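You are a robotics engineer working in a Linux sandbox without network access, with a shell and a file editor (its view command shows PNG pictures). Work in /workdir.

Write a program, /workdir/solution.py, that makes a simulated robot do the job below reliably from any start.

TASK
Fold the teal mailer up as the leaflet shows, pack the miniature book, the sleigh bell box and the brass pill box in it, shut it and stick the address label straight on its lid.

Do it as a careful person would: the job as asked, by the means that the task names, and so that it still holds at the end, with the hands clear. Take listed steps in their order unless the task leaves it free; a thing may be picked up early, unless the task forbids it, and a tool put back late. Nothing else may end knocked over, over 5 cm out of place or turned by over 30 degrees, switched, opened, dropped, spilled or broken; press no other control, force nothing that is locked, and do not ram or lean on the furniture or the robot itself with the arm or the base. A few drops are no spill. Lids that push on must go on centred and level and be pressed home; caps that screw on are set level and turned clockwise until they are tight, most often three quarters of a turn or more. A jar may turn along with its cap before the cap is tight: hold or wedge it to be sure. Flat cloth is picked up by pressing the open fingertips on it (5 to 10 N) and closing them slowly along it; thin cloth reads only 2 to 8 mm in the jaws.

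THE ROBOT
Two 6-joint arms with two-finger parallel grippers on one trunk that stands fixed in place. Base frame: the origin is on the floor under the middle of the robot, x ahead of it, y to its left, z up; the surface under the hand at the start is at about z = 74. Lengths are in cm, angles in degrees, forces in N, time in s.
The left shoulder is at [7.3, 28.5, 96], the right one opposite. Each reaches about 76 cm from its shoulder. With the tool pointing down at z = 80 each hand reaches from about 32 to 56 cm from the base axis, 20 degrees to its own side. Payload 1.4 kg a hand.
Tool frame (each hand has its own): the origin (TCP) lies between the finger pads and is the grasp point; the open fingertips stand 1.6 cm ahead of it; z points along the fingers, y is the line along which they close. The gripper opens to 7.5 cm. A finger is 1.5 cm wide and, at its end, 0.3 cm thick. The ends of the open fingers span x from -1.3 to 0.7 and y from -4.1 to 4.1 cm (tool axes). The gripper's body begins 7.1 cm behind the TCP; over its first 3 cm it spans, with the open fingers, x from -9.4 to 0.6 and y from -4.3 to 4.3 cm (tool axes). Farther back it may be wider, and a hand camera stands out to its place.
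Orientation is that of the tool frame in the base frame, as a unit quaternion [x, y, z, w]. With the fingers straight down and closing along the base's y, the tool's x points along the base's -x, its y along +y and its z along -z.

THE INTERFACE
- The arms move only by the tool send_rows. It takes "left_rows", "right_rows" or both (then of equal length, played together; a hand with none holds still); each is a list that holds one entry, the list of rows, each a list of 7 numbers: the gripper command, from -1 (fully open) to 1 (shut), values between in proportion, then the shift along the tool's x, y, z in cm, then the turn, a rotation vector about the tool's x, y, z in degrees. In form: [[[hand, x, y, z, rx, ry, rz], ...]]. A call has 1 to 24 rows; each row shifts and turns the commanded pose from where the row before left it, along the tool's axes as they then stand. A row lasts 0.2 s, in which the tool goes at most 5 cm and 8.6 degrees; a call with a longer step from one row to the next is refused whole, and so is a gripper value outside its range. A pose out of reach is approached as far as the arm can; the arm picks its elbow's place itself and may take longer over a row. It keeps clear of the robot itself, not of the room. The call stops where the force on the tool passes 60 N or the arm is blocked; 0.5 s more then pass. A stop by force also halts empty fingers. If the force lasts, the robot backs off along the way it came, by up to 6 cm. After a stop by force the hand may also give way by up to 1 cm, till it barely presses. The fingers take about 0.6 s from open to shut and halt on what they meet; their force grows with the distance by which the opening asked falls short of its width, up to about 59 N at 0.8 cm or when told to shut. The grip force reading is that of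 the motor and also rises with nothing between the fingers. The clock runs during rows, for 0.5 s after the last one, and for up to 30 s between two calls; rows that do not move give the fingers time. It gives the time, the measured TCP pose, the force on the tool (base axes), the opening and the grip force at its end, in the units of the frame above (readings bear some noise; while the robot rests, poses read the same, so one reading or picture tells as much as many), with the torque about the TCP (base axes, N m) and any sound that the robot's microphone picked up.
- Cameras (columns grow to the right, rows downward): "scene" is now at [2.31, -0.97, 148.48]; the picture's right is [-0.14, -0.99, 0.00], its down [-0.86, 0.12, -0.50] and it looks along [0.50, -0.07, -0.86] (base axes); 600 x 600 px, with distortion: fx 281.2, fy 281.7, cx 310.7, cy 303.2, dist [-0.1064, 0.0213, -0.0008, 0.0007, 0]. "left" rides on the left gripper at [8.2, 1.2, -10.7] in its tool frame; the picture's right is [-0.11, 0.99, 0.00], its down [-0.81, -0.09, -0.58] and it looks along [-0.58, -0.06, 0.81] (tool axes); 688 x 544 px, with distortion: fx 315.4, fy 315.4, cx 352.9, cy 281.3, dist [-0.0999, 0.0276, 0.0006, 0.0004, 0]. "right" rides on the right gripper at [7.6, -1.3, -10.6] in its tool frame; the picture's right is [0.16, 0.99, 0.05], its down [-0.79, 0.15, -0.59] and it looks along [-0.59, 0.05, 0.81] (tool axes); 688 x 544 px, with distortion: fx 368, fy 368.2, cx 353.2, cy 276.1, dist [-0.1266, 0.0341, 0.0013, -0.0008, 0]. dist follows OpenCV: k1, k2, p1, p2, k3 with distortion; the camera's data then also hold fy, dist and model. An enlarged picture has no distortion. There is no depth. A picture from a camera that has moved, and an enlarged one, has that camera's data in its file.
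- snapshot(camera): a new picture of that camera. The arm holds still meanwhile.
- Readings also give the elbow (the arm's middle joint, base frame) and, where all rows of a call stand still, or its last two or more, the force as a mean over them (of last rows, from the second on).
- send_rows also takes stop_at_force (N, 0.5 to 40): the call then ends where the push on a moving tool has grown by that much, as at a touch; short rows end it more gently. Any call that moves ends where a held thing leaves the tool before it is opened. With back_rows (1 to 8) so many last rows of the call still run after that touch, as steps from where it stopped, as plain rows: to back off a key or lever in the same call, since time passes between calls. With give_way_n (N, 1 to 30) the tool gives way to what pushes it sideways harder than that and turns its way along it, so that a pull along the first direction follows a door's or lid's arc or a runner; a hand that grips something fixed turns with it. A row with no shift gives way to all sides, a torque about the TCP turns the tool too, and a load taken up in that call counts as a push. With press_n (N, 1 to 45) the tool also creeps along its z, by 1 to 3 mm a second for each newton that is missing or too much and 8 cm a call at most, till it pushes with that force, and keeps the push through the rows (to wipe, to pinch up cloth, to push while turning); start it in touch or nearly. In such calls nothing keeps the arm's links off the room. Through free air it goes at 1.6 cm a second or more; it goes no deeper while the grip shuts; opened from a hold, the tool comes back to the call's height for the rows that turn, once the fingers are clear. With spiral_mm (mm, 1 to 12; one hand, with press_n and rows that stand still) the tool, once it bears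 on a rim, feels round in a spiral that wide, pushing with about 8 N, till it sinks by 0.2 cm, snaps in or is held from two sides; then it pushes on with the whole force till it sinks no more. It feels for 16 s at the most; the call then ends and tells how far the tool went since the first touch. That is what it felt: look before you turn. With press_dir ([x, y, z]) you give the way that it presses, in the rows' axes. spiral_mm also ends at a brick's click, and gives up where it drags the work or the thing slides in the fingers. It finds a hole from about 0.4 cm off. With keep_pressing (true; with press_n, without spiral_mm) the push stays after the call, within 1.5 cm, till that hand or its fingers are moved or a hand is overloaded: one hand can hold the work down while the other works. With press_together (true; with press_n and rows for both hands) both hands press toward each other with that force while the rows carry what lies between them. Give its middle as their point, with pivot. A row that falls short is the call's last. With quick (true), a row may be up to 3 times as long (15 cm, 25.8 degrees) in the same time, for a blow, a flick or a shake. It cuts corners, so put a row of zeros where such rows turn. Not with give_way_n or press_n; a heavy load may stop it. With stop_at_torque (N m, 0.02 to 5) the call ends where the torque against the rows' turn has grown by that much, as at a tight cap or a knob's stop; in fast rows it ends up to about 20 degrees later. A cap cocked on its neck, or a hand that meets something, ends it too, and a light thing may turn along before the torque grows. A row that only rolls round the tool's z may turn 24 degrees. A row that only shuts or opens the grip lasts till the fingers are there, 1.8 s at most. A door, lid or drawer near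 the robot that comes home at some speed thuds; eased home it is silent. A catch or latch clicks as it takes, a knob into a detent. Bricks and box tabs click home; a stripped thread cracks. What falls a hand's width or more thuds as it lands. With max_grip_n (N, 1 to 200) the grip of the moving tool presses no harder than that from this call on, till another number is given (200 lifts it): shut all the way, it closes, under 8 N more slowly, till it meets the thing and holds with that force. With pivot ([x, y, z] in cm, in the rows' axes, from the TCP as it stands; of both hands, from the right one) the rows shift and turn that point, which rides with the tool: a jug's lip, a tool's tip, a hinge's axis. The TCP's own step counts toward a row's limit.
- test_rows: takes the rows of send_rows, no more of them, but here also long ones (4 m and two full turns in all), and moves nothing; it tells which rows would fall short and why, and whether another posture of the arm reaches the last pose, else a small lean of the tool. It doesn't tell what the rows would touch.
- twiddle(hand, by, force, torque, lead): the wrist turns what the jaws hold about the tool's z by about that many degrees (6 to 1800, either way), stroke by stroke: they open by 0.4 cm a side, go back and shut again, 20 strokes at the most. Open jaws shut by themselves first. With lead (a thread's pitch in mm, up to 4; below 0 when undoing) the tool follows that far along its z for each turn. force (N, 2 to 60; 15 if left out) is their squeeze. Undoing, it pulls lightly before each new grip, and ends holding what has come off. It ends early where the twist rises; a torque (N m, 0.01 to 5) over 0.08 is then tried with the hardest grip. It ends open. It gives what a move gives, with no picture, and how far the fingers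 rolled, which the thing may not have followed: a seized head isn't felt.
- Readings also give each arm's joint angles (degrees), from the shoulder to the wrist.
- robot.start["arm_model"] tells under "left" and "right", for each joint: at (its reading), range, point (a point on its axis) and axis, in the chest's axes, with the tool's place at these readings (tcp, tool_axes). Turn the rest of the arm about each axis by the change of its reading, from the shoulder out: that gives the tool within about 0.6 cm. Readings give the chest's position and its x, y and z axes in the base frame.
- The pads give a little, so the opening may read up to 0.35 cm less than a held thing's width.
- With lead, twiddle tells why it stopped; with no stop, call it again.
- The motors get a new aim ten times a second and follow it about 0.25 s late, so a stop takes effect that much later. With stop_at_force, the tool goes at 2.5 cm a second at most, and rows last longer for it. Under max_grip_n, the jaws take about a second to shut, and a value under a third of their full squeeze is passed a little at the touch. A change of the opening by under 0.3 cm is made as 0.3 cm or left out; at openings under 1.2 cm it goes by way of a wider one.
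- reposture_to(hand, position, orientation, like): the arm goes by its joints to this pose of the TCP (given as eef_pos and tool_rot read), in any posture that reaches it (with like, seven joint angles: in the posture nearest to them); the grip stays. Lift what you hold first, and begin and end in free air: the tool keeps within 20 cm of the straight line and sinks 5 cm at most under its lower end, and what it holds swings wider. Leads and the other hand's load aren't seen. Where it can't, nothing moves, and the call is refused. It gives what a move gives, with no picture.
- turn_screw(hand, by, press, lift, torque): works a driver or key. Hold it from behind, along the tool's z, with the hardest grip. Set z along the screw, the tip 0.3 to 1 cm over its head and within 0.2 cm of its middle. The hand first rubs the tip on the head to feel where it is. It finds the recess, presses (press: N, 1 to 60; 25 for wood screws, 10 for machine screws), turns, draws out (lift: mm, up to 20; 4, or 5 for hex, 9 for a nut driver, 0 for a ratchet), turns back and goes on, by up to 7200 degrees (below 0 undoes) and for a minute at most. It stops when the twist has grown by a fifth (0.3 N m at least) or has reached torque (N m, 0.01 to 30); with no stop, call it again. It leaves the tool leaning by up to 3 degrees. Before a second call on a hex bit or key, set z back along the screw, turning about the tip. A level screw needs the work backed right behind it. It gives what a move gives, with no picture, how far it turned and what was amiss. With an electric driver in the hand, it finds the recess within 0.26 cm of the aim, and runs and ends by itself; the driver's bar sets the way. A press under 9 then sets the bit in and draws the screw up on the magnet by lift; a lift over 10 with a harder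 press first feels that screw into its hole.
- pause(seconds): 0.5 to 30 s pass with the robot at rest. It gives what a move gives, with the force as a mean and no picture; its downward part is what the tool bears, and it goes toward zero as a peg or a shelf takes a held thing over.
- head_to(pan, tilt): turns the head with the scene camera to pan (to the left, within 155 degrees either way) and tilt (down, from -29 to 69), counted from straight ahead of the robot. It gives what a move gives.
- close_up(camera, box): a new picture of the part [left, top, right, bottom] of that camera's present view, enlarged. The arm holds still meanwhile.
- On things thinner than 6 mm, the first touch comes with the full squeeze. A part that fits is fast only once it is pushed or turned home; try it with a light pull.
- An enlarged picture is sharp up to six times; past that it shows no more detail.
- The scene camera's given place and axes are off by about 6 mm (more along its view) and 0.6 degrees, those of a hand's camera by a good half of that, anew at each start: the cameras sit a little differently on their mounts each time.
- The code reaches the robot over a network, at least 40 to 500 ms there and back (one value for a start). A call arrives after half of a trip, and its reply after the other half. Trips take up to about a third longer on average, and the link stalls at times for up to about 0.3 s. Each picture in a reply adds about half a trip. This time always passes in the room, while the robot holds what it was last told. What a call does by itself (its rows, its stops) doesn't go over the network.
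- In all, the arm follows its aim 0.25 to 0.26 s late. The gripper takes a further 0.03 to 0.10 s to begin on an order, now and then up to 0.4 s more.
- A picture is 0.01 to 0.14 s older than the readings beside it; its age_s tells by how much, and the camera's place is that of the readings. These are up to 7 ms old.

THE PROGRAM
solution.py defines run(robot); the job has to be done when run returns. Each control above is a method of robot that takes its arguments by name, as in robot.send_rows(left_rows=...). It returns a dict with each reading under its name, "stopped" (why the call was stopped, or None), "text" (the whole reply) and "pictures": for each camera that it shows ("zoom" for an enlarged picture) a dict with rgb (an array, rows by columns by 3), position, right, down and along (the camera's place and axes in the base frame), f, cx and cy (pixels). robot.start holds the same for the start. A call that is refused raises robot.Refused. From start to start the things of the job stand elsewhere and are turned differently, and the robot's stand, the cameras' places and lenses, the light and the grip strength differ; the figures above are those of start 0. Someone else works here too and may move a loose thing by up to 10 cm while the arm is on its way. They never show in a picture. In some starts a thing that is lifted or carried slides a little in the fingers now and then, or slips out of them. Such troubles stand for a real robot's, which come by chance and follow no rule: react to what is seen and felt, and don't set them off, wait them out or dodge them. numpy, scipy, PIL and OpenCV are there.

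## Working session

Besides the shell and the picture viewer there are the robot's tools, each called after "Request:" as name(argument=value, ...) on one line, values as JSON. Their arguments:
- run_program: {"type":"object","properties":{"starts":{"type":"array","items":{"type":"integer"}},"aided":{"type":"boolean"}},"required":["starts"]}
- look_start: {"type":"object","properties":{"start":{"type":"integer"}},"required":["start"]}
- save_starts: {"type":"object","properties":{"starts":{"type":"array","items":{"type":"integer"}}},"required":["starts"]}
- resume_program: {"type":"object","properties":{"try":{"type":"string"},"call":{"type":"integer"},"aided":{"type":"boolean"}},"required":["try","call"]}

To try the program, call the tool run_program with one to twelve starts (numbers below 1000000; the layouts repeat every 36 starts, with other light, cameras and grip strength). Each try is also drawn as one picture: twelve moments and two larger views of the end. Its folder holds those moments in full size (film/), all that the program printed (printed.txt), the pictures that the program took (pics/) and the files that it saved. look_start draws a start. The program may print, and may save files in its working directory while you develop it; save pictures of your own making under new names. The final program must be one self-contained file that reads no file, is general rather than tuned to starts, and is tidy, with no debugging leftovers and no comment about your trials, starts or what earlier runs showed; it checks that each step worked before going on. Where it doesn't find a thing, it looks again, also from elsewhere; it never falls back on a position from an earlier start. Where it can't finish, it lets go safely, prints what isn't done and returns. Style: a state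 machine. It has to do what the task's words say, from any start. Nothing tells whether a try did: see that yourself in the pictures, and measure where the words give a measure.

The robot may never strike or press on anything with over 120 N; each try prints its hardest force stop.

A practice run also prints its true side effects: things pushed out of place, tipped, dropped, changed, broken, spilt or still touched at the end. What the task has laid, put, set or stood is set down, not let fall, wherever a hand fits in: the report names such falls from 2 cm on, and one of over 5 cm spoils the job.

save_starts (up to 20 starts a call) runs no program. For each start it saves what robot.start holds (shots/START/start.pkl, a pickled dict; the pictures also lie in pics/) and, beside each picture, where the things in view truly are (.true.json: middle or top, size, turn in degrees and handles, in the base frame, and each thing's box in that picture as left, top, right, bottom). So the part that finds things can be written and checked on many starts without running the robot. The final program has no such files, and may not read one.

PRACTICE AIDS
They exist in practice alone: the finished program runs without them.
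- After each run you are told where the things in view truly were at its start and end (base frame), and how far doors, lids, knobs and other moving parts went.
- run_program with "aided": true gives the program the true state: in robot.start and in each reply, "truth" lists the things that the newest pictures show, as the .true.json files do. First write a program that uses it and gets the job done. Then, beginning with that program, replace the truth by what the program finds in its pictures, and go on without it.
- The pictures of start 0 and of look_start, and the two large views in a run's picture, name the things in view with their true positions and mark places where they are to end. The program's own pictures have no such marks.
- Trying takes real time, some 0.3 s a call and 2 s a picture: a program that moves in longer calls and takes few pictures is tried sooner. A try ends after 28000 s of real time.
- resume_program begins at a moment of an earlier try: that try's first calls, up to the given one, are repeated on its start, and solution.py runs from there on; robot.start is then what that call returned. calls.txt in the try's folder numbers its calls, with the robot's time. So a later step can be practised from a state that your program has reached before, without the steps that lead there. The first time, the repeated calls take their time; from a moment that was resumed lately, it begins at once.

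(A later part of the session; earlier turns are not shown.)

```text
truly, at the start (base frame, cm): teal mailer middle [28.2, -2.6, 73.2], turned -85.0 degrees; miniature book middle [37.7, -40.1, 74.4], turned -6.0 degrees; teal mailer inside top [28.6, -2.5, 73.3], turned -85.0 degrees; sleigh bell box middle [51.1, -35.2, 74.7], turned -110.0 degrees; brass pill box middle [44.8, -34.2, 74.5], turned 94.0 degrees; address label middle [25.7, 36.3, 80.5], turned -50.0 degrees; mailing carton right flap middle [46.3, 38.8, 82.3], turned to 5.0 degrees (shut -90.0, open 60.0); label feeder middle [28.6, 38.7, 76.8], turned -50.0 degrees; mailing carton front flap middle [55.9, 43.7, 82.8], turned to 6.0 degrees (shut -90.0, open 60.0); mailing carton back flap middle [53.5, 31.0, 82.8], turned to 4.0 degrees (shut -90.0, open 60.0); mailing carton middle [54.7, 37.3, 76.1], turned 169.0 degrees; mailing carton left flap middle [63.1, 35.7, 82.3], turned to 7.0 degrees (shut -90.0, open 60.0); teal mailer left inner wall middle [26.4, 17.3, 73.2], turned to 0.0 degrees (shut 90.0, open 0.0); order tray middle [44.9, -37.0, 73.7], turned -82.0 degrees; teal mailer left wall top middle [26.7, 13.9, 73.2], turned to 0.0 degrees (shut 90.0, open 0.0); teal mailer left back ear middle [36.0, 10.3, 73.2], turned to 0.0 degrees (shut 90.0, open 0.0)
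truly, at the end (base frame, cm): teal mailer middle [42.2, 5.2, 73.2], turned -99.0 degrees; address label middle [43.3, 5.4, 79.4], turned -99.0 degrees; label feeder middle [28.6, 38.7, 76.8], turned -50.0 degrees; mailing carton right flap middle [46.3, 38.8, 82.3], turned to 5.0 degrees (shut -90.0, open 60.0); mailing carton front flap middle [55.9, 43.7, 82.8], turned to 6.0 degrees (shut -90.0, open 60.0); mailing carton back flap middle [53.5, 31.0, 82.8], turned to 4.0 degrees (shut -90.0, open 60.0); order tray middle [45.2, -36.8, 73.7], turned -82.0 degrees; mailing carton middle [54.7, 37.3, 76.1], turned 169.0 degrees; mailing carton left flap middle [63.1, 35.7, 82.3], turned to 7.0 degrees (shut -90.0, open 60.0); teal mailer left wall top middle [43.7, 14.6, 79.4], turned to 94.0 degrees (shut 90.0, open 0.0); teal mailer left front ear middle [40.4, 15.1, 76.2], turned to 89.7 degrees (shut 90.0, open 0.0); teal mailer left outer wall middle [43.8, 15.0, 76.3], turned to 89.6 degrees (shut 90.0, open 0.0); teal mailer left inner wall middle [43.7, 14.2, 76.3], turned to 85.3 degrees (shut 90.0, open 0.0); teal mailer left lid wing middle [43.4, 12.1, 77.7], turned to 138.8 degrees (shut 90.0, open 0.0)
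truly, parts that move: mailing carton right flap turns from -90 (shut) to 60 (open) degrees: 5 at the start, 5 to 5 on the way, 5 at the end; mailing carton front flap turns from -90 (shut) to 60 (open) degrees: 6 at the start, 6 to 6 on the way, 6 at the end; mailing carton back flap turns from -90 (shut) to 60 (open) degrees: 4 at the start, 4 to 4 on the way, 4 at the end; mailing carton left flap turns from -90 (shut) to 60 (open) degrees: 7 at the start, 7 to 7 on the way, 7 at the end; teal mailer left inner wall turns from 90 (shut) to 0 (open) degrees: 0 at the start, 0 to 104.8 on the way, 85.3 at the end; teal mailer left wall top turns from 90 (shut) to 0 (open) degrees: 0 at the start, -0.3 to 98.5 on the way, 94 at the end; teal mailer left back ear turns from 90 (shut) to 0 (open) degrees: 0 at the start, -2.9 to 172 on the way, 89.5 at the end; teal mailer right inner wall turns from 90 (shut) to 0 (open) degrees: 0 at the start, 0 to 118.5 on the way, 90.1 at the end
Trouble trying to crease the front wall: the fingers miss the lid's wing
Trouble trying to roll the right side over: the front and back walls do not stand upright
Trouble trying to pack the book: the book is not in the fingers

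start 11: the program ran to its end; ended at 1664 s after 820 calls; force stops 0; side effects: none; picture: runs/119_start11/film.png
truly, at the start (base frame, cm): teal mailer middle [30.4, 18.1, 73.6], turned -47.0 degrees; miniature book middle [55.1, -24.1, 74.9], turned 142.0 degrees; teal mailer inside top [30.7, 18.3, 73.8], turned -47.0 degrees; sleigh bell box middle [43.3, -17.8, 75.1], turned 67.0 degrees; brass pill box middle [47.9, -23.1, 74.9], turned 0.0 degrees; address label middle [28.2, 50.5, 81.0], turned -83.0 degrees; teal mailer back wall middle [37.0, 24.3, 73.6], turned to -0.0 degrees (shut 90.0, open 0.0); teal mailer right front ear middle [32.2, 3.1, 73.6], turned to -0.0 degrees (shut 90.0, open 0.0); teal mailer right back ear middle [45.2, 15.4, 73.6], turned to 0.0 degrees (shut 90.0, open 0.0); teal mailer front wall middle [23.8, 11.9, 73.6], turned to 0.0 degrees (shut 90.0, open 0.0); teal mailer right outer wall middle [39.3, 8.6, 73.6], turned to -0.0 degrees (shut 90.0, open 0.0); teal mailer left back ear middle [28.5, 33.0, 73.6], turned to 0.0 degrees (shut 90.0, open 0.0); teal mailer left outer wall middle [21.4, 27.5, 73.6], turned to -0.0 degrees (shut 90.0, open 0.0); teal mailer lid middle [43.4, 30.4, 73.6], turned to -0.0 degrees (shut 90.0, open 0.0); teal mailer right wall top middle [41.7, 6.1, 73.6], turned to 0.0 degrees (shut 90.0, open 0.0); teal mailer right inner wall middle [44.1, 3.6, 73.6], turned to 0.0 degrees (shut 90.0, open 0.0)
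truly, at the end (base frame, cm): teal mailer middle [43.1, 5.7, 73.6], turned -86.0 degrees; address label middle [42.1, 6.2, 79.9], turned -91.0 degrees; label feeder middle [31.9, 50.9, 77.2], turned -83.0 degrees; mailing carton back flap middle [48.2, 56.4, 83.2], turned to 4.0 degrees (shut -90.0, open 60.0); mailing carton right flap middle [50.1, 66.8, 82.8], turned to 5.0 degrees (shut -90.0, open 60.0); mailing carton left flap middle [57.7, 51.5, 82.8], turned to 7.0 degrees (shut -90.0, open 60.0); mailing carton middle [53.9, 59.2, 76.6], turned 116.0 degrees; mailing carton front flap middle [59.7, 62.1, 83.2], turned to 6.0 degrees (shut -90.0, open 60.0); teal mailer left wall top middle [42.5, 15.2, 79.9], turned to 90.0 degrees (shut 90.0, open 0.0); teal mailer left front ear middle [39.2, 15.0, 76.6], turned to 89.9 degrees (shut 90.0, open 0.0); teal mailer left outer wall middle [42.5, 15.6, 76.8], turned to 89.6 degrees (shut 90.0, open 0.0); teal mailer left inner wall middle [42.5, 14.9, 76.8], turned to 89.3 degrees (shut 90.0, open 0.0); teal mailer left lid wing middle [42.7, 14.2, 77.4], turned to 95.7 degrees (shut 90.0, open 0.0); order tray middle [48.0, -19.9, 74.1], turned 53.0 degrees
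truly, parts that move: teal mailer back wall turns from 90 (shut) to 0 (open) degrees: -0 at the start, -0 to 91.3 on the way, 90.6 at the end; teal mailer right front ear turns from 90 (shut) to 0 (open) degrees: -0 at the start, -3.5 to 159.1 on the way, 89.7 at the end; teal mailer right back ear turns from 90 (shut) to 0 (open) degrees: 0 at the start, -2.3 to 158.7 on the way, 89.5 at the end; teal mailer front wall turns from 90 (shut) to 0 (open) degrees: 0 at the start, 0 to 136.3 on the way, 89.6 at the end; teal mailer right outer wall turns from 90 (shut) to 0 (open) degrees: -0 at the start, -1.2 to 90.8 on the way, 89.6 at the end; teal mailer left back ear turns from 90 (shut) to 0 (open) degrees: 0 at the start, -2.7 to 162.1 on the way, 89.5 at the end; teal mailer left outer wall turns from 90 (shut) to 0 (open) degrees: -0 at the start, -2.8 to 90.6 on the way, 89.6 at the end; teal mailer lid turns from 90 (shut) to 0 (open) degrees: -0 at the start, -4.3 to 91.5 on the way, 91.5 at the end
Trouble trying to pack the book: the book is not in the fingers
Trouble trying to pack the book: the book is not in the fingers

start 13: the program ran to its end; ended at 1327 s after 703 calls; force stops 0; side effects: none; picture: runs/119_start13/film.png
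truly, at the start (base frame, cm): teal mailer middle [36.5, 8.8, 73.3], turned -85.0 degrees; miniature book middle [36.8, -25.8, 74.6], turned 109.0 degrees; teal mailer inside top [36.9, 8.8, 73.5], turned -85.0 degrees; sleigh bell box middle [44.4, -36.8, 74.8], turned -153.0 degrees; brass pill box middle [42.9, -31.0, 74.6], turned 117.0 degrees; address label middle [25.7, 47.9, 80.7], turned -94.0 degrees; teal mailer front wall middle [27.5, 8.0, 73.3], turned to 0.0 degrees (shut 90.0, open 0.0); teal mailer back wall middle [45.5, 9.6, 73.3], turned to -0.0 degrees (shut 90.0, open 0.0); teal mailer left front ear middle [26.5, 20.1, 73.3], turned to -0.0 degrees (shut 90.0, open 0.0); teal mailer right front ear middle [28.7, -4.1, 73.3], turned to -0.0 degrees (shut 90.0, open 0.0); teal mailer left outer wall middle [35.3, 21.7, 73.3], turned to -0.0 degrees (shut 90.0, open 0.0); teal mailer right outer wall middle [37.7, -4.1, 73.3], turned to -0.0 degrees (shut 90.0, open 0.0); teal mailer right inner wall middle [38.3, -11.0, 73.3], turned to 0.0 degrees (shut 90.0, open 0.0); teal mailer right wall top middle [38.0, -7.6, 73.3], turned to 0.0 degrees (shut 90.0, open 0.0); teal mailer left wall top middle [35.0, 25.2, 73.3], turned to 0.0 degrees (shut 90.0, open 0.0); teal mailer left back ear middle [44.3, 21.7, 73.3], turned to 0.0 degrees (shut 90.0, open 0.0)
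truly, at the end (base frame, cm): teal mailer middle [42.7, 6.2, 73.3], turned -87.0 degrees; address label middle [42.4, 6.5, 79.6], turned -83.0 degrees; label feeder middle [29.3, 47.7, 76.9], turned -94.0 degrees; mailing carton left flap middle [47.1, 44.7, 82.5], turned to 7.0 degrees (shut -90.0, open 60.0); mailing carton back flap middle [52.9, 53.6, 83.0], turned to 4.0 degrees (shut -90.0, open 60.0); order tray middle [41.4, -31.3, 73.8], turned -156.0 degrees; mailing carton front flap middle [57.4, 41.5, 83.0], turned to 6.0 degrees (shut -90.0, open 60.0); mailing carton middle [55.2, 47.6, 76.3], turned 20.0 degrees; mailing carton right flap middle [63.1, 50.6, 82.5], turned to 5.0 degrees (shut -90.0, open 60.0); teal mailer left wall top middle [42.3, 15.7, 79.7], turned to 88.2 degrees (shut 90.0, open 0.0); teal mailer left front ear middle [39.0, 15.5, 76.4], turned to 89.8 degrees (shut 90.0, open 0.0); teal mailer left outer wall middle [42.2, 16.1, 76.5], turned to 89.6 degrees (shut 90.0, open 0.0); teal mailer left inner wall middle [42.3, 15.3, 76.6], turned to 91.1 degrees (shut 90.0, open 0.0); teal mailer left lid wing middle [42.4, 14.8, 77.1], turned to 92.3 degrees (shut 90.0, open 0.0)
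truly, parts that move: teal mailer front wall turns from 90 (shut) to 0 (open) degrees: 0 at the start, 0 to 135 on the way, 89.4 at the end; teal mailer back wall turns from 90 (shut) to 0 (open) degrees: -0 at the start, -0 to 91.2 on the way, 90.8 at the end; teal mailer left front ear turns from 90 (shut) to 0 (open) degrees: -0 at the start, -1.5 to 166.2 on the way, 89.8 at the end; teal mailer right front ear turns from 90 (shut) to 0 (open) degrees: -0 at the start, -1.5 to 154.3 on the way, 89.5 at the end; teal mailer left outer wall turns from 90 (shut) to 0 (open) degrees: -0 at the start, -1.6 to 90.4 on the way, 89.6 at the end; teal mailer right outer wall turns from 90 (shut) to 0 (open) degrees: -0 at the start, -1.1 to 91.3 on the way, 89.6 at the end; teal mailer right inner wall turns from 90 (shut) to 0 (open) degrees: 0 at the start, 0 to 111.5 on the way, 89.7 at the end; teal mailer right wall top turns from 90 (shut) to 0 (open) degrees: 0 at the start, 0 to 90.7 on the way, 89.7 at the end
Trouble trying to roll the right side over: the front and back walls do not stand upright

start 16: the program ran to its end; ended at 1495 s after 783 calls; force stops 0; side effects: none; picture: runs/119_start16/film.png
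truly, at the start (base frame, cm): teal mailer middle [33.3, -6.0, 73.8], turned -167.0 degrees; miniature book middle [37.0, -50.3, 75.0], turned -18.0 degrees; teal mailer inside top [33.4, -6.3, 74.0], turned -167.0 degrees; sleigh bell box middle [25.4, -40.7, 75.3], turned -125.0 degrees; brass pill box middle [31.3, -43.8, 75.1], turned -141.0 degrees; address label middle [29.8, 24.6, 81.2], turned -68.0 degrees; teal mailer right outer wall middle [20.6, -8.9, 73.8], turned to -0.0 degrees (shut 90.0, open 0.0); teal mailer front wall middle [31.2, 2.8, 73.8], turned to 0.0 degrees (shut 90.0, open 0.0); teal mailer right front ear middle [19.4, 0.0, 73.8], turned to -0.0 degrees (shut 90.0, open 0.0); teal mailer right wall top middle [17.2, -9.7, 73.8], turned to -0.0 degrees (shut 90.0, open 0.0); teal mailer back wall middle [35.3, -14.8, 73.8], turned to -0.0 degrees (shut 90.0, open 0.0); teal mailer right back ear middle [23.5, -17.4, 73.8], turned to 0.0 degrees (shut 90.0, open 0.0); teal mailer right inner wall middle [13.9, -10.5, 73.8], turned to -0.0 degrees (shut 90.0, open 0.0); teal mailer right lid wing middle [26.6, -26.0, 73.8], turned to 0.0 degrees (shut 90.0, open 0.0); order tray middle [31.1, -45.4, 74.3], turned -124.0 degrees; teal mailer tuck flap middle [39.3, -31.7, 73.8], turned to -0.0 degrees (shut 90.0, open 0.0)
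truly, at the end (base frame, cm): teal mailer middle [41.9, 7.1, 73.8], turned -91.0 degrees; address label middle [41.6, 6.9, 80.1], turned -93.0 degrees; order tray middle [31.5, -45.3, 74.3], turned -124.0 degrees; label feeder middle [33.3, 26.0, 77.4], turned -68.0 degrees; mailing carton front flap middle [58.0, 30.3, 83.4], turned to 6.0 degrees (shut -90.0, open 60.0); teal mailer left wall top middle [42.1, 16.6, 80.2], turned to 86.6 degrees (shut 90.0, open 0.0); teal mailer left front ear middle [38.8, 16.7, 76.9], turned to 90.0 degrees (shut 90.0, open 0.0); teal mailer left outer wall middle [42.1, 17.0, 77.0], turned to 89.6 degrees (shut 90.0, open 0.0); teal mailer left inner wall middle [42.1, 16.3, 77.1], turned to 92.7 degrees (shut 90.0, open 0.0); teal mailer left lid wing middle [42.2, 15.7, 77.6], turned to 93.1 degrees (shut 90.0, open 0.0)
truly, parts that move: teal mailer right outer wall turns from 90 (shut) to 0 (open) degrees: -0 at the start, -0.3 to 90.7 on the way, 89.6 at the end; teal mailer front wall turns from 90 (shut) to 0 (open) degrees: 0 at the start, 0 to 134.9 on the way, 89.6 at the end; teal mailer right front ear turns from 90 (shut) to 0 (open) degrees: -0 at the start, -1.2 to 165.8 on the way, 90 at the end; teal mailer right wall top turns from 90 (shut) to 0 (open) degrees: -0 at the start, -0 to 92.2 on the way, 90.9 at the end; teal mailer back wall turns from 90 (shut) to 0 (open) degrees: -0 at the start, -0 to 91.2 on the way, 90.8 at the end; teal mailer right back ear turns from 90 (shut) to 0 (open) degrees: 0 at the start, -3.7 to 160.1 on the way, 89.5 at the end; teal mailer right inner wall turns from 90 (shut) to 0 (open) degrees: -0 at the start, -0 to 114.7 on the way, 88.5 at the end; teal mailer right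 lid wing turns from 90 (shut) to 0 (open) degrees: 0 at the start, -15.6 to 165 on the way, 94.3 at the end

start 25: the program ran to its end; ended at 1683 s after 818 calls; force stops 0; side effects: mailer back was changed; picture: runs/119_start25/film.png
truly, at the start (base frame, cm): teal mailer middle [30.0, 2.3, 73.3], turned -87.0 degrees; miniature book middle [40.6, -25.5, 74.6], turned 84.0 degrees; teal mailer inside top [30.4, 2.3, 73.5], turned -87.0 degrees; sleigh bell box middle [42.9, -41.4, 74.7], turned -164.0 degrees; brass pill box middle [39.9, -33.8, 74.6], turned 57.0 degrees; address label middle [25.4, 41.8, 80.7], turned -66.0 degrees; teal mailer front wall middle [21.0, 1.9, 73.3], turned to 0.0 degrees (shut 90.0, open 0.0); teal mailer left outer wall middle [29.3, 15.3, 73.3], turned to -0.0 degrees (shut 90.0, open 0.0); teal mailer left front ear middle [20.5, 14.0, 73.3], turned to -0.0 degrees (shut 90.0, open 0.0); teal mailer back wall middle [39.1, 2.8, 73.3], turned to -0.0 degrees (shut 90.0, open 0.0); teal mailer left wall top middle [29.2, 18.8, 73.3], turned to 0.0 degrees (shut 90.0, open 0.0); teal mailer left back ear middle [38.3, 14.9, 73.3], turned to 0.0 degrees (shut 90.0, open 0.0); teal mailer right front ear middle [21.7, -10.2, 73.3], turned to -0.0 degrees (shut 90.0, open 0.0); teal mailer right outer wall middle [30.7, -10.7, 73.3], turned to -0.0 degrees (shut 90.0, open 0.0); teal mailer left inner wall middle [29.0, 22.2, 73.3], turned to 0.0 degrees (shut 90.0, open 0.0); teal mailer right inner wall middle [31.0, -17.6, 73.3], turned to 0.0 degrees (shut 90.0, open 0.0)
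truly, at the end (base frame, cm): teal mailer middle [41.5, 6.9, 73.3], turned -87.0 degrees; address label middle [41.4, 6.9, 79.6], turned -87.0 degrees; label feeder middle [28.8, 43.3, 76.9], turned -66.0 degrees; mailing carton right flap middle [45.7, 35.0, 82.5], turned to 3.1 degrees (shut -90.0, open 60.0); mailing carton front flap middle [52.8, 42.9, 82.9], turned to 6.1 degrees (shut -90.0, open 60.0); order tray middle [42.6, -33.3, 73.8], turned -167.0 degrees; mailing carton back flap middle [55.1, 29.3, 82.8], turned to 20.3 degrees (shut -90.0, open 60.0); mailing carton middle [53.9, 36.4, 76.3], turned -170.0 degrees; teal mailer left wall top middle [40.9, 16.4, 79.6], turned to 88.7 degrees (shut 90.0, open 0.0); mailing carton left flap middle [62.4, 37.9, 82.5], turned to 7.5 degrees (shut -90.0, open 60.0); teal mailer left front ear middle [37.6, 16.2, 76.4], turned to 90.0 degrees (shut 90.0, open 0.0); teal mailer left outer wall middle [40.9, 16.7, 76.5], turned to 89.6 degrees (shut 90.0, open 0.0); teal mailer left inner wall middle [41.0, 16.0, 76.5], turned to 90.6 degrees (shut 90.0, open 0.0); teal mailer left lid wing middle [41.1, 15.4, 77.1], turned to 93.7 degrees (shut 90.0, open 0.0)
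truly, parts that move: teal mailer front wall turns from 90 (shut) to 0 (open) degrees: 0 at the start, 0 to 135.5 on the way, 89.4 at the end; teal mailer left outer wall turns from 90 (shut) to 0 (open) degrees: -0 at the start, -0.9 to 90.4 on the way, 89.6 at the end; teal mailer left front ear turns from 90 (shut) to 0 (open) degrees: -0 at the start, -2.2 to 166.7 on the way, 90 at the end; teal mailer back wall turns from 90 (shut) to 0 (open) degrees: -0 at the start, -0.1 to 91.2 on the way, 90.8 at the end; teal mailer left wall top turns from 90 (shut) to 0 (open) degrees: 0 at the start, 0 to 98 on the way, 88.7 at the end; teal mailer left back ear turns from 90 (shut) to 0 (open) degrees: 0 at the start, -1.9 to 156.5 on the way, 89.5 at the end; teal mailer right front ear turns from 90 (shut) to 0 (open) degrees: -0 at the start, -2.2 to 160.2 on the way, 89.8 at the end; teal mailer right outer wall turns from 90 (shut) to 0 (open) degrees: -0 at the start, -0.5 to 90.6 on the way, 89.6 at the end
Trouble trying to pack the pill box: the pill box is not in the fingers

start 0: the program ran to its end; ended at 1254 s after 691 calls; force stops 0; side effects: none; picture: runs/119_start0/film.png
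truly, at the start (base frame, cm): teal mailer middle [48.0, -1.3, 74.1], turned -130.0 degrees; miniature book middle [42.5, -51.7, 75.4], turned -44.0 degrees; teal mailer inside top [48.3, -1.6, 74.3], turned -130.0 degrees; sleigh bell box middle [34.6, -38.6, 75.5], turned -159.0 degrees; brass pill box middle [35.6, -47.4, 75.5], turned 147.0 degrees; address label middle [55.2, 33.2, 81.5], turned -88.0 degrees; teal mailer right front ear middle [33.4, -4.9, 74.1], turned to -0.0 degrees (shut 90.0, open 0.0); teal mailer front wall middle [41.1, 4.5, 74.1], turned to 0.0 degrees (shut 90.0, open 0.0); teal mailer right outer wall middle [39.7, -11.3, 74.1], turned to -0.0 degrees (shut 90.0, open 0.0); teal mailer right wall top middle [37.5, -14.0, 74.1], turned to 0.0 degrees (shut 90.0, open 0.0); teal mailer right inner wall middle [35.3, -16.6, 74.1], turned to 0.0 degrees (shut 90.0, open 0.0); teal mailer left front ear middle [49.0, 13.7, 74.1], turned to -0.0 degrees (shut 90.0, open 0.0); teal mailer right back ear middle [47.1, -16.3, 74.1], turned to 0.0 degrees (shut 90.0, open 0.0); order tray middle [37.8, -45.6, 74.6], turned 41.0 degrees; teal mailer back wall middle [55.0, -7.1, 74.1], turned to -0.0 degrees (shut 90.0, open 0.0); teal mailer right lid wing middle [54.8, -21.3, 74.1], turned to 0.0 degrees (shut 90.0, open 0.0)
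truly, at the end (base frame, cm): teal mailer middle [42.0, 4.9, 74.1], turned -92.0 degrees; address label middle [41.9, 5.3, 80.4], turned -91.0 degrees; order tray middle [37.9, -45.5, 74.6], turned 41.0 degrees; teal mailer left wall top middle [42.3, 14.4, 80.4], turned to 87.9 degrees (shut 90.0, open 0.0); label feeder middle [58.9, 33.3, 77.7], turned -88.0 degrees; teal mailer left front ear middle [39.0, 14.5, 77.2], turned to 89.7 degrees (shut 90.0, open 0.0); teal mailer left outer wall middle [42.3, 14.7, 77.3], turned to 89.6 degrees (shut 90.0, open 0.0); teal mailer left inner wall middle [42.3, 14.0, 77.4], turned to 91.4 degrees (shut 90.0, open 0.0); teal mailer left lid wing middle [42.4, 13.6, 77.9], turned to 90.4 degrees (shut 90.0, open 0.0)
truly, parts that move: teal mailer right front ear turns from 90 (shut) to 0 (open) degrees: -0 at the start, -1.7 to 161.1 on the way, 89.7 at the end; teal mailer front wall turns from 90 (shut) to 0 (open) degrees: 0 at the start, 0 to 135.2 on the way, 89.5 at the end; teal mailer right outer wall turns from 90 (shut) to 0 (open) degrees: -0 at the start, -0.2 to 90.6 on the way, 89.6 at the end; teal mailer right wall top turns from 90 (shut) to 0 (open) degrees: 0 at the start, 0 to 89.9 on the way, 88.5 at the end; teal mailer right inner wall turns from 90 (shut) to 0 (open) degrees: 0 at the start, 0 to 110.2 on the way, 90.9 at the end; teal mailer left front ear turns from 90 (shut) to 0 (open) degrees: -0 at the start, -1.7 to 161.5 on the way, 89.7 at the end; teal mailer right back ear turns from 90 (shut) to 0 (open) degrees: 0 at the start, -3.9 to 158.4 on the way, 89.5 at the end; teal mailer back wall turns from 90 (shut) to 0 (open) degrees: -0 at the start, -0 to 91.2 on the way, 90.8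 at the end

start 10: the program ran to its end; ended at 1532 s after 804 calls; force stops 0; side effects: none; picture: runs/119_start10/film.png
truly, at the start (base frame, cm): teal mailer middle [26.7, -8.4, 74.1], turned -93.0 degrees; miniature book middle [34.3, -52.1, 75.4], turned 7.0 degrees; teal mailer inside top [27.1, -8.4, 74.2], turned -93.0 degrees; sleigh bell box middle [34.1, -38.9, 75.5], turned 162.0 degrees; brass pill box middle [32.6, -45.0, 75.4], turned 26.0 degrees; address label middle [36.2, 25.1, 81.4], turned -76.0 degrees; label feeder middle [39.8, 26.0, 77.7], turned -76.0 degrees; mailing carton right flap middle [52.8, 33.6, 83.2], turned to 5.0 degrees (shut -90.0, open 60.0); order tray middle [34.8, -45.5, 74.5], turned -8.0 degrees; teal mailer right inner wall middle [25.5, -28.3, 74.1], turned to 0.0 degrees (shut 90.0, open 0.0); mailing carton back flap middle [56.9, 23.8, 83.7], turned to 4.0 degrees (shut -90.0, open 60.0); teal mailer right wall top middle [25.7, -24.9, 74.1], turned to 0.0 degrees (shut 90.0, open 0.0); teal mailer right back ear middle [34.9, -21.0, 74.1], turned to 0.0 degrees (shut 90.0, open 0.0); teal mailer left inner wall middle [27.9, 11.5, 74.1], turned to 0.0 degrees (shut 90.0, open 0.0); teal mailer right outer wall middle [25.9, -21.4, 74.1], turned to -0.0 degrees (shut 90.0, open 0.0); teal mailer right lid wing middle [44.0, -20.5, 74.1], turned to 0.0 degrees (shut 90.0, open 0.0)
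truly, at the end (base frame, cm): teal mailer middle [41.5, 6.4, 74.1], turned -97.0 degrees; address label middle [41.1, 6.4, 80.3], turned -99.0 degrees; order tray middle [34.9, -45.6, 74.5], turned -8.0 degrees; mailing carton right flap middle [52.8, 33.6, 83.2], turned to 5.0 degrees (shut -90.0, open 60.0); label feeder middle [39.8, 25.9, 77.7], turned -76.0 degrees; teal mailer left wall top middle [42.7, 15.8, 80.4], turned to 86.1 degrees (shut 90.0, open 0.0); teal mailer left front ear middle [39.5, 16.2, 77.1], turned to 89.6 degrees (shut 90.0, open 0.0); mailing carton back flap middle [56.9, 23.8, 83.7], turned to 4.0 degrees (shut -90.0, open 60.0); mailing carton front flap middle [63.3, 35.1, 83.7], turned to 6.0 degrees (shut -90.0, open 60.0); teal mailer left outer wall middle [42.8, 16.2, 77.2], turned to 89.6 degrees (shut 90.0, open 0.0); teal mailer left inner wall middle [42.7, 15.5, 77.3], turned to 93.3 degrees (shut 90.0, open 0.0); teal mailer left lid wing middle [42.7, 14.9, 77.8], turned to 93.7 degrees (shut 90.0, open 0.0)
truly, parts that move: mailing carton right flap turns from -90 (shut) to 60 (open) degrees: 5 at the start, 5 to 5 on the way, 5 at the end; teal mailer right inner wall turns from 90 (shut) to 0 (open) degrees: 0 at the start, 0 to 104 on the way, 90.4 at the end; mailing carton back flap turns from -90 (shut) to 60 (open) degrees: 4 at the start, 4 to 4 on the way, 4 at the end; teal mailer right wall top turns from 90 (shut) to 0 (open) degrees: 0 at the start, 0 to 98.8 on the way, 88.9 at the end; teal mailer right back ear turns from 90 (shut) to 0 (open) degrees: 0 at the start, -3.4 to 159.9 on the way, 89.5 at the end; teal mailer left inner wall turns from 90 (shut) to 0 (open) degrees: 0 at the start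, 0 to 109.9 on the way, 93.3 at the end; teal mailer right outer wall turns from 90 (shut) to 0 (open) degrees: -0 at the start, -0.4 to 90.7 on the way, 89.6 at the end; teal mailer right lid wing turns from 90 (shut) to 0 (open) degrees: 0 at the start, -12.5 to 163.2 on the way, 93.1 at the end

start 9: the program ran to its end; ended at 1350 s after 673 calls; force stops 0; side effects: none; picture: runs/119_start9/film.png
truly, at the start (base frame, cm): teal mailer middle [37.5, 16.5, 74.2], turned -110.0 degrees; miniature book middle [31.4, -16.7, 75.5], turned 145.0 degrees; teal mailer inside top [37.9, 16.4, 74.3], turned -110.0 degrees; sleigh bell box middle [43.0, -25.0, 75.7], turned 149.0 degrees; brass pill box middle [38.2, -19.5, 75.6], turned -13.0 degrees; address label middle [30.4, 53.8, 81.5], turned -59.0 degrees; teal mailer front wall middle [29.0, 19.5, 74.2], turned to 0.0 degrees (shut 90.0, open 0.0); teal mailer right inner wall middle [30.8, -2.2, 74.2], turned to 0.0 degrees (shut 90.0, open 0.0); teal mailer left front ear middle [33.2, 30.9, 74.2], turned to -0.0 degrees (shut 90.0, open 0.0); teal mailer right wall top middle [32.0, 1.0, 74.2], turned to 0.0 degrees (shut 90.0, open 0.0); teal mailer left outer wall middle [41.9, 28.7, 74.2], turned to -0.0 degrees (shut 90.0, open 0.0); teal mailer right outer wall middle [33.2, 4.3, 74.2], turned to -0.0 degrees (shut 90.0, open 0.0); teal mailer left wall top middle [43.1, 32.0, 74.2], turned to 0.0 degrees (shut 90.0, open 0.0); teal mailer right front ear middle [25.1, 8.1, 74.2], turned to -0.0 degrees (shut 90.0, open 0.0); order tray middle [36.9, -21.0, 74.7], turned -123.0 degrees; teal mailer left inner wall middle [44.2, 35.3, 74.2], turned to 0.0 degrees (shut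 90.0, open 0.0)
truly, at the end (base frame, cm): teal mailer middle [41.3, 5.7, 74.2], turned -88.0 degrees; address label middle [41.1, 6.0, 80.4], turned -87.0 degrees; label feeder middle [33.3, 55.5, 77.8], turned -60.0 degrees; mailing carton right flap middle [48.4, 52.2, 83.4], turned to 5.0 degrees (shut -90.0, open 60.0); mailing carton back flap middle [53.7, 42.9, 83.8], turned to 4.0 degrees (shut -90.0, open 60.0); mailing carton front flap middle [58.8, 54.8, 83.8], turned to 6.0 degrees (shut -90.0, open 60.0); mailing carton middle [56.2, 48.8, 77.1], turned 157.0 degrees; order tray middle [37.8, -20.6, 74.7], turned -123.0 degrees; mailing carton left flap middle [64.1, 45.4, 83.4], turned to 7.0 degrees (shut -90.0, open 60.0); teal mailer left wall top middle [40.9, 15.2, 80.5], turned to 90.1 degrees (shut 90.0, open 0.0); teal mailer left front ear middle [37.6, 15.1, 77.2], turned to 89.6 degrees (shut 90.0, open 0.0); teal mailer left outer wall middle [40.9, 15.6, 77.4], turned to 89.6 degrees (shut 90.0, open 0.0); teal mailer left inner wall middle [40.9, 14.8, 77.4], turned to 89.3 degrees (shut 90.0, open 0.0); teal mailer left lid wing middle [41.0, 14.3, 77.9], turned to 92.2 degrees (shut 90.0, open 0.0)
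truly, parts that move: teal mailer front wall turns from 90 (shut) to 0 (open) degrees: 0 at the start, 0 to 135.5 on the way, 89.4 at the end; teal mailer right inner wall turns from 90 (shut) to 0 (open) degrees: 0 at the start, 0 to 107.9 on the way, 86 at the end; teal mailer left front ear turns from 90 (shut) to 0 (open) degrees: -0 at the start, -2.3 to 166 on the way, 89.6 at the end; teal mailer right wall top turns from 90 (shut) to 0 (open) degrees: 0 at the start, -0.1 to 98.9 on the way, 93.3 at the end; teal mailer left outer wall turns from 90 (shut) to 0 (open) degrees: -0 at the start, -1.5 to 90.4 on the way, 89.6 at the end; teal mailer right outer wall turns from 90 (shut) to 0 (open) degrees: -0 at the start, -0.5 to 90.5 on the way, 89.6 at the end; teal mailer left wall top turns from 90 (shut) to 0 (open) degrees: 0 at the start, 0 to 98.6 on the way, 90.1 at the end; teal mailer right front ear turns from 90 (shut) to 0 (open) degrees: -0 at the start, -2.3 to 159.7 on the way, 89.5 at the end

start 30: the program ran to its end; ended at 748 s after 378 calls; force stops 0; side effects: none; picture: runs/119_start30/film.png
truly, at the start (base frame, cm): teal mailer middle [46.1, 16.1, 74.9], turned -76.0 degrees; miniature book middle [51.2, -30.6, 76.2], turned -57.0 degrees; teal mailer inside top [46.4, 16.2, 75.1], turned -76.0 degrees; sleigh bell box middle [42.7, -18.9, 76.4], turned -75.0 degrees; brass pill box middle [46.9, -25.6, 76.2], turned 125.0 degrees; address label middle [32.1, 45.2, 82.3], turned -84.0 degrees; label feeder middle [35.8, 45.5, 78.5], turned -84.0 degrees; teal mailer right front ear middle [40.4, 2.1, 74.9], turned to -0.0 degrees (shut 90.0, open 0.0); order tray middle [46.4, -25.3, 75.4], turned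 30.0 degrees; teal mailer left inner wall middle [41.2, 35.4, 74.9], turned to 0.0 degrees (shut 90.0, open 0.0); teal mailer right inner wall middle [50.9, -3.3, 74.9], turned to 0.0 degrees (shut 90.0, open 0.0); teal mailer left wall top middle [42.0, 32.0, 74.9], turned to 0.0 degrees (shut 90.0, open 0.0); teal mailer right wall top middle [50.1, 0.1, 74.9], turned to 0.0 degrees (shut 90.0, open 0.0); teal mailer left front ear middle [34.5, 25.6, 74.9], turned to -0.0 degrees (shut 90.0, open 0.0); teal mailer right outer wall middle [49.2, 3.5, 74.9], turned to -0.0 degrees (shut 90.0, open 0.0); teal mailer left outer wall middle [42.9, 28.7, 74.9], turned to -0.0 degrees (shut 90.0, open 0.0)
truly, at the end (base frame, cm): teal mailer middle [44.9, 13.2, 74.9], turned -87.0 degrees; miniature book middle [51.2, -30.6, 76.2], turned -57.0 degrees; teal mailer inside top [45.3, 13.3, 75.1], turned -87.0 degrees; sleigh bell box middle [42.7, -18.9, 76.4], turned -75.0 degrees; brass pill box middle [46.9, -25.7, 76.2], turned 125.0 degrees; address label middle [32.1, 45.2, 82.3], turned -84.0 degrees; label feeder middle [35.8, 45.5, 78.5], turned -84.0 degrees; teal mailer left front ear middle [37.5, 25.0, 77.8], turned to -1.1 degrees (shut 90.0, open 0.0); teal mailer left inner wall middle [43.9, 33.1, 74.9], turned to -0.0 degrees (shut 90.0, open 0.0); mailing carton front flap middle [59.1, 50.0, 84.5], turned to 6.0 degrees (shut -90.0, open 60.0); teal mailer left wall top middle [44.1, 29.7, 74.9], turned to -0.0 degrees (shut 90.0, open 0.0); order tray middle [46.4, -25.4, 75.4], turned 30.0 degrees; teal mailer left outer wall middle [44.3, 26.2, 74.9], turned to 0.0 degrees (shut 90.0, open 0.0); teal mailer left lid wing middle [56.7, 24.8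, 85.2], turned to 0.3 degrees (shut 90.0, open 0.0); mailing carton right flap middle [63.6, 40.3, 84.1], turned to 5.0 degrees (shut -90.0, open 60.0); teal mailer left back ear middle [51.8, 25.7, 77.5], turned to -0.3 degrees (shut 90.0, open 0.0)
truly, parts that move: teal mailer right front ear turns from 90 (shut) to 0 (open) degrees: -0 at the start, -8 to 152.3 on the way, 89.1 at the end; teal mailer left inner wall turns from 90 (shut) to 0 (open) degrees: 0 at the start, 0 to 1.5 on the way, -0 at the end; teal mailer right inner wall turns from 90 (shut) to 0 (open) degrees: 0 at the start, 0 to 0.7 on the way, 0.7 at the end; teal mailer left wall top turns from 90 (shut) to 0 (open) degrees: 0 at the start, -0.1 to 1.3 on the way, -0 at the end; teal mailer right wall top turns from 90 (shut) to 0 (open) degrees: 0 at the start, 0 to 0.9 on the way, 0.8 at the end; teal mailer left front ear turns from 90 (shut) to 0 (open) degrees: -0 at the start, -8 to 0.7 on the way, -1.1 at the end; teal mailer right outer wall turns from 90 (shut) to 0 (open) degrees: -0 at the start, -0.8 to 2.3 on the way, 0 at the end; teal mailer left outer wall turns from 90 (shut) to 0 (open) degrees: -0 at the start, -1.9 to 3.2 on the way, 0 at the end
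Not done: fold the right ears in
```

```bash
cd /workdir && ./ls_ 119 220 | head -120; wc -l src/*.py
```

```text
== runs/119_start0
[336] TEXT [heard: click, click]
[402] TEXT [heard: click, click, stopped in row 13 (left hand): the held thing left the tool; the commanded pose is now the measured one]
[691] END cpu 49.73
== runs/119_start10
[266] STATE raise the back wall 1
[433] TEXT [stopped in row 4 (right hand): the held thing left the tool; the commanded pose is now the measured one]
[440] TEXT [heard: click, click]
[505] TEXT [stopped in row 3 (left hand): the held thing left the tool; the commanded pose is now the measured one]
[512] TEXT [heard: click, click, stopped in row 6 (left hand): the held thing left the tool; the commanded pose is now the measured one]
[804] END cpu 56.13
== runs/119_start11
[350] TEXT [stopped in row 4 (right hand): the held thing left the tool; the commanded pose is now the measured one]
[357] TEXT [stopped in row 6 (right hand): the held thing left the tool; the commanded pose is now the measured one]
[366] TEXT [stopped in row 1 (right hand): the held thing left the tool; the commanded pose is now the measured one]
[367] TEXT [stopped in row 1 (right hand): the held thing left the tool; the commanded pose is now the measured one]
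[368] TEXT [heard: click, click]
[471] TEXT [heard: click, click]
[485] way right 0.99 [-7. 0. 8.] [-7. 0. 8.]
[512] way right 1.58 [-7. 0. 8.] [-7. 0. 8.]
[563] TROUBLE [pack:1797, pick:1761] the book is not in the fingers
[567] STATE pack the book 1
[589] TROUBLE [pack:1797, pick:1761] the book is not in the fingers
[593] STATE pack the book 2
[627] way right 1.16 [-7. 0. 8.] [-7. 0. 8.]
[820] END cpu 56.84
== runs/119_start12
[343] TROUBLE [first_side:1653, roll_side:1627] a side wall does not roll over
[358] STATE roll the right side over 1
[386] TEXT [stopped in row 4 (right hand): the held thing left the tool; the commanded pose is now the measured one]
[393] TEXT [stopped in row 6 (right hand): the held thing left the tool; the commanded pose is now the measured one]
[402] TEXT [heard: click, click]
[466] TEXT [heard: click, click]
[752] END cpu 56.35
== runs/119_start13
[316] TROUBLE [first_side:1652, press_ears:1572] the front and back walls do not stand upright
[326] STATE roll the right side over 1
[359] TEXT [heard: click, click]
[422] TEXT [heard: click, click, stopped in row 13 (left hand): the held thing left the tool; the commanded pose is now the measured one]
[660] way left 0.68 [-7. 0. 8.] [-7. 0. 8.]
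[703] END cpu 53.15
== runs/119_start16
[371] TEXT [stopped in row 4 (right hand): the held thing left the tool; the commanded pose is now the measured one]
[385] TEXT [heard: click, click]
[423] STATE set the left ears again 1
[496] TEXT [heard: click, click]
[783] END cpu 54.69
== runs/119_start2
[347] TEXT [stopped in row 6 (right hand): the held thing left the tool; the commanded pose is now the measured one]
[362] TEXT [stopped in row 6 (right hand): the held thing left the tool; the commanded pose is now the measured one]
[421] STATE roll the right side over 1
[451] TEXT [heard: click, click, stopped in row 11 (right hand): the held thing left the tool; the commanded pose is now the measured one]
[496] TEXT [the right forearm leant on something, up to 5 N]
[515] TEXT [heard: click, click]
[759] TEXT ["left hand out of reach, row 7 (row 7: the arm would meet the robots body; short by 0.5 cm and 0.0 degrees)"]
[805] END cpu 54.97
== runs/119_start25
[330] TEXT [the left forearm leant on something, up to 8 N]
[335] TEXT [the left forearm leant on something, up to 7 N]
[348] TEXT [the left forearm leant on something, up to 5 N]
[358] TEXT [the left forearm leant on something, up to 5 N]
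[359] TEXT [the left forearm leant on something, up to 5 N]
[363] TEXT [the left forearm leant on something, up to 6 N]
[364] TEXT [the left forearm leant on something, up to 6 N]
[366] TEXT [the left forearm leant on something, up to 5 N]
[368] TEXT [the left forearm leant on something, up to 6 N]
[369] TEXT [the left forearm leant on something, up to 6 N]
[373] TEXT [the left forearm leant on something, up to 6 N]
[374] TEXT [the left forearm leant on something, up to 5 N]
[376] TEXT [the left forearm leant on something, up to 4 N]
[378] TEXT [the left forearm leant on something, up to 5 N]
[379] TEXT [the left forearm leant on something, up to 5 N]
[383] TEXT [the left forearm leant on something, up to 5 N, stopped in row 11 (right hand): the held thing left the tool; the commanded pose is now the measured one]
[408] STATE roll the right side over 1
[438] TEXT [heard: click, click, stopped in row 8 (right hand): the held thing left the tool; the commanded pose is now the measured one]
[485] TEXT [the right forearm leant on something, up to 5 N]
[503] TEXT [stopped in row 6 (left hand): the held thing left the tool; the commanded pose is now the measured one]
[509] TEXT [heard: click, click]
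[511] TEXT [stopped in row 1 (left hand): the held thing left the tool; the commanded pose is now the measured one]
[548] TEXT [stopped in row 5 (right hand): the held thing left the tool; the commanded pose is now the measured one]
[549] TROUBLE [pack:1797, pick:1761] the pill box is not in the fingers
[555] STATE pack the pill box 1
[818] END cpu 57.97
== runs/119_start26
[332] TEXT [stopped in row 9 (right hand): the held thing left the tool; the commanded pose is now the measured one]
[365] TEXT [heard: click, click]
[430] TEXT [heard: click, click]
[642] STATE shut the lid 1
[745] END cpu 49.82
== runs/119_start30
[250] STATE fold the right ears in 1
[282] STATE fold the right ears in 2
[303] STATE fold the right ears in 3
[335] STATE fold the right ears in 3
[356] STATE fold the right ears in 3
[378] END cpu 32.29
== runs/119_start7
[145] TROUBLE [crease_front:1401, pinch_wing:1391] the fingers miss the lids wing
[166] STATE crease the front wall 1
[299] STATE fold the left ears in 1
[364] TROUBLE [first_side:1652, press_ears:1572] the front and back walls do not stand upright
[368] STATE fold the left ears in 1
[374] STATE roll the right side over 1
[408] TEXT [stopped in row 8 (right hand): the held thing left the tool; the commanded pose is now the measured one]
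[416] TEXT [heard: click, click]
[418] TEXT [stopped in row 10 (right hand): the held thing left the tool; the commanded pose is now the measured one]
[419] TEXT [stopped in row 2 (right hand): the held thing left the tool; the commanded pose is now the measured one]
[500] TEXT [heard: click, click]
[559] way right 1.78 [-7. 0. 8.] [-7. 0. 8.]
[584] TROUBLE [pack:1797, pick:1761] the book is not in the fingers
[588] STATE pack the book 1
[804] END cpu 59.73
== runs/119_start9
[332] TEXT [heard: click, click]
[345] way right 1.52 [-7. 0. 8.] [-7. 0. 8.]
[397] TEXT [heard: click, click]
[673] END cpu 48.91
    46 src/a_base.py
    50 src/b_arm.py
   113 src/c_model.py
   304 src/d_rig.py
   382 src/e_vision.py
   182 src/f_job.py
   233 src/g_0hand.py
   377 src/g_fold.py
   114 src/h_pack.py
   147 src/i_lid.py
   156 src/j_label.py
    86 src/k_main.py
    12 src/y_try.py
    71 src/z_dev.py
  2273 total
```

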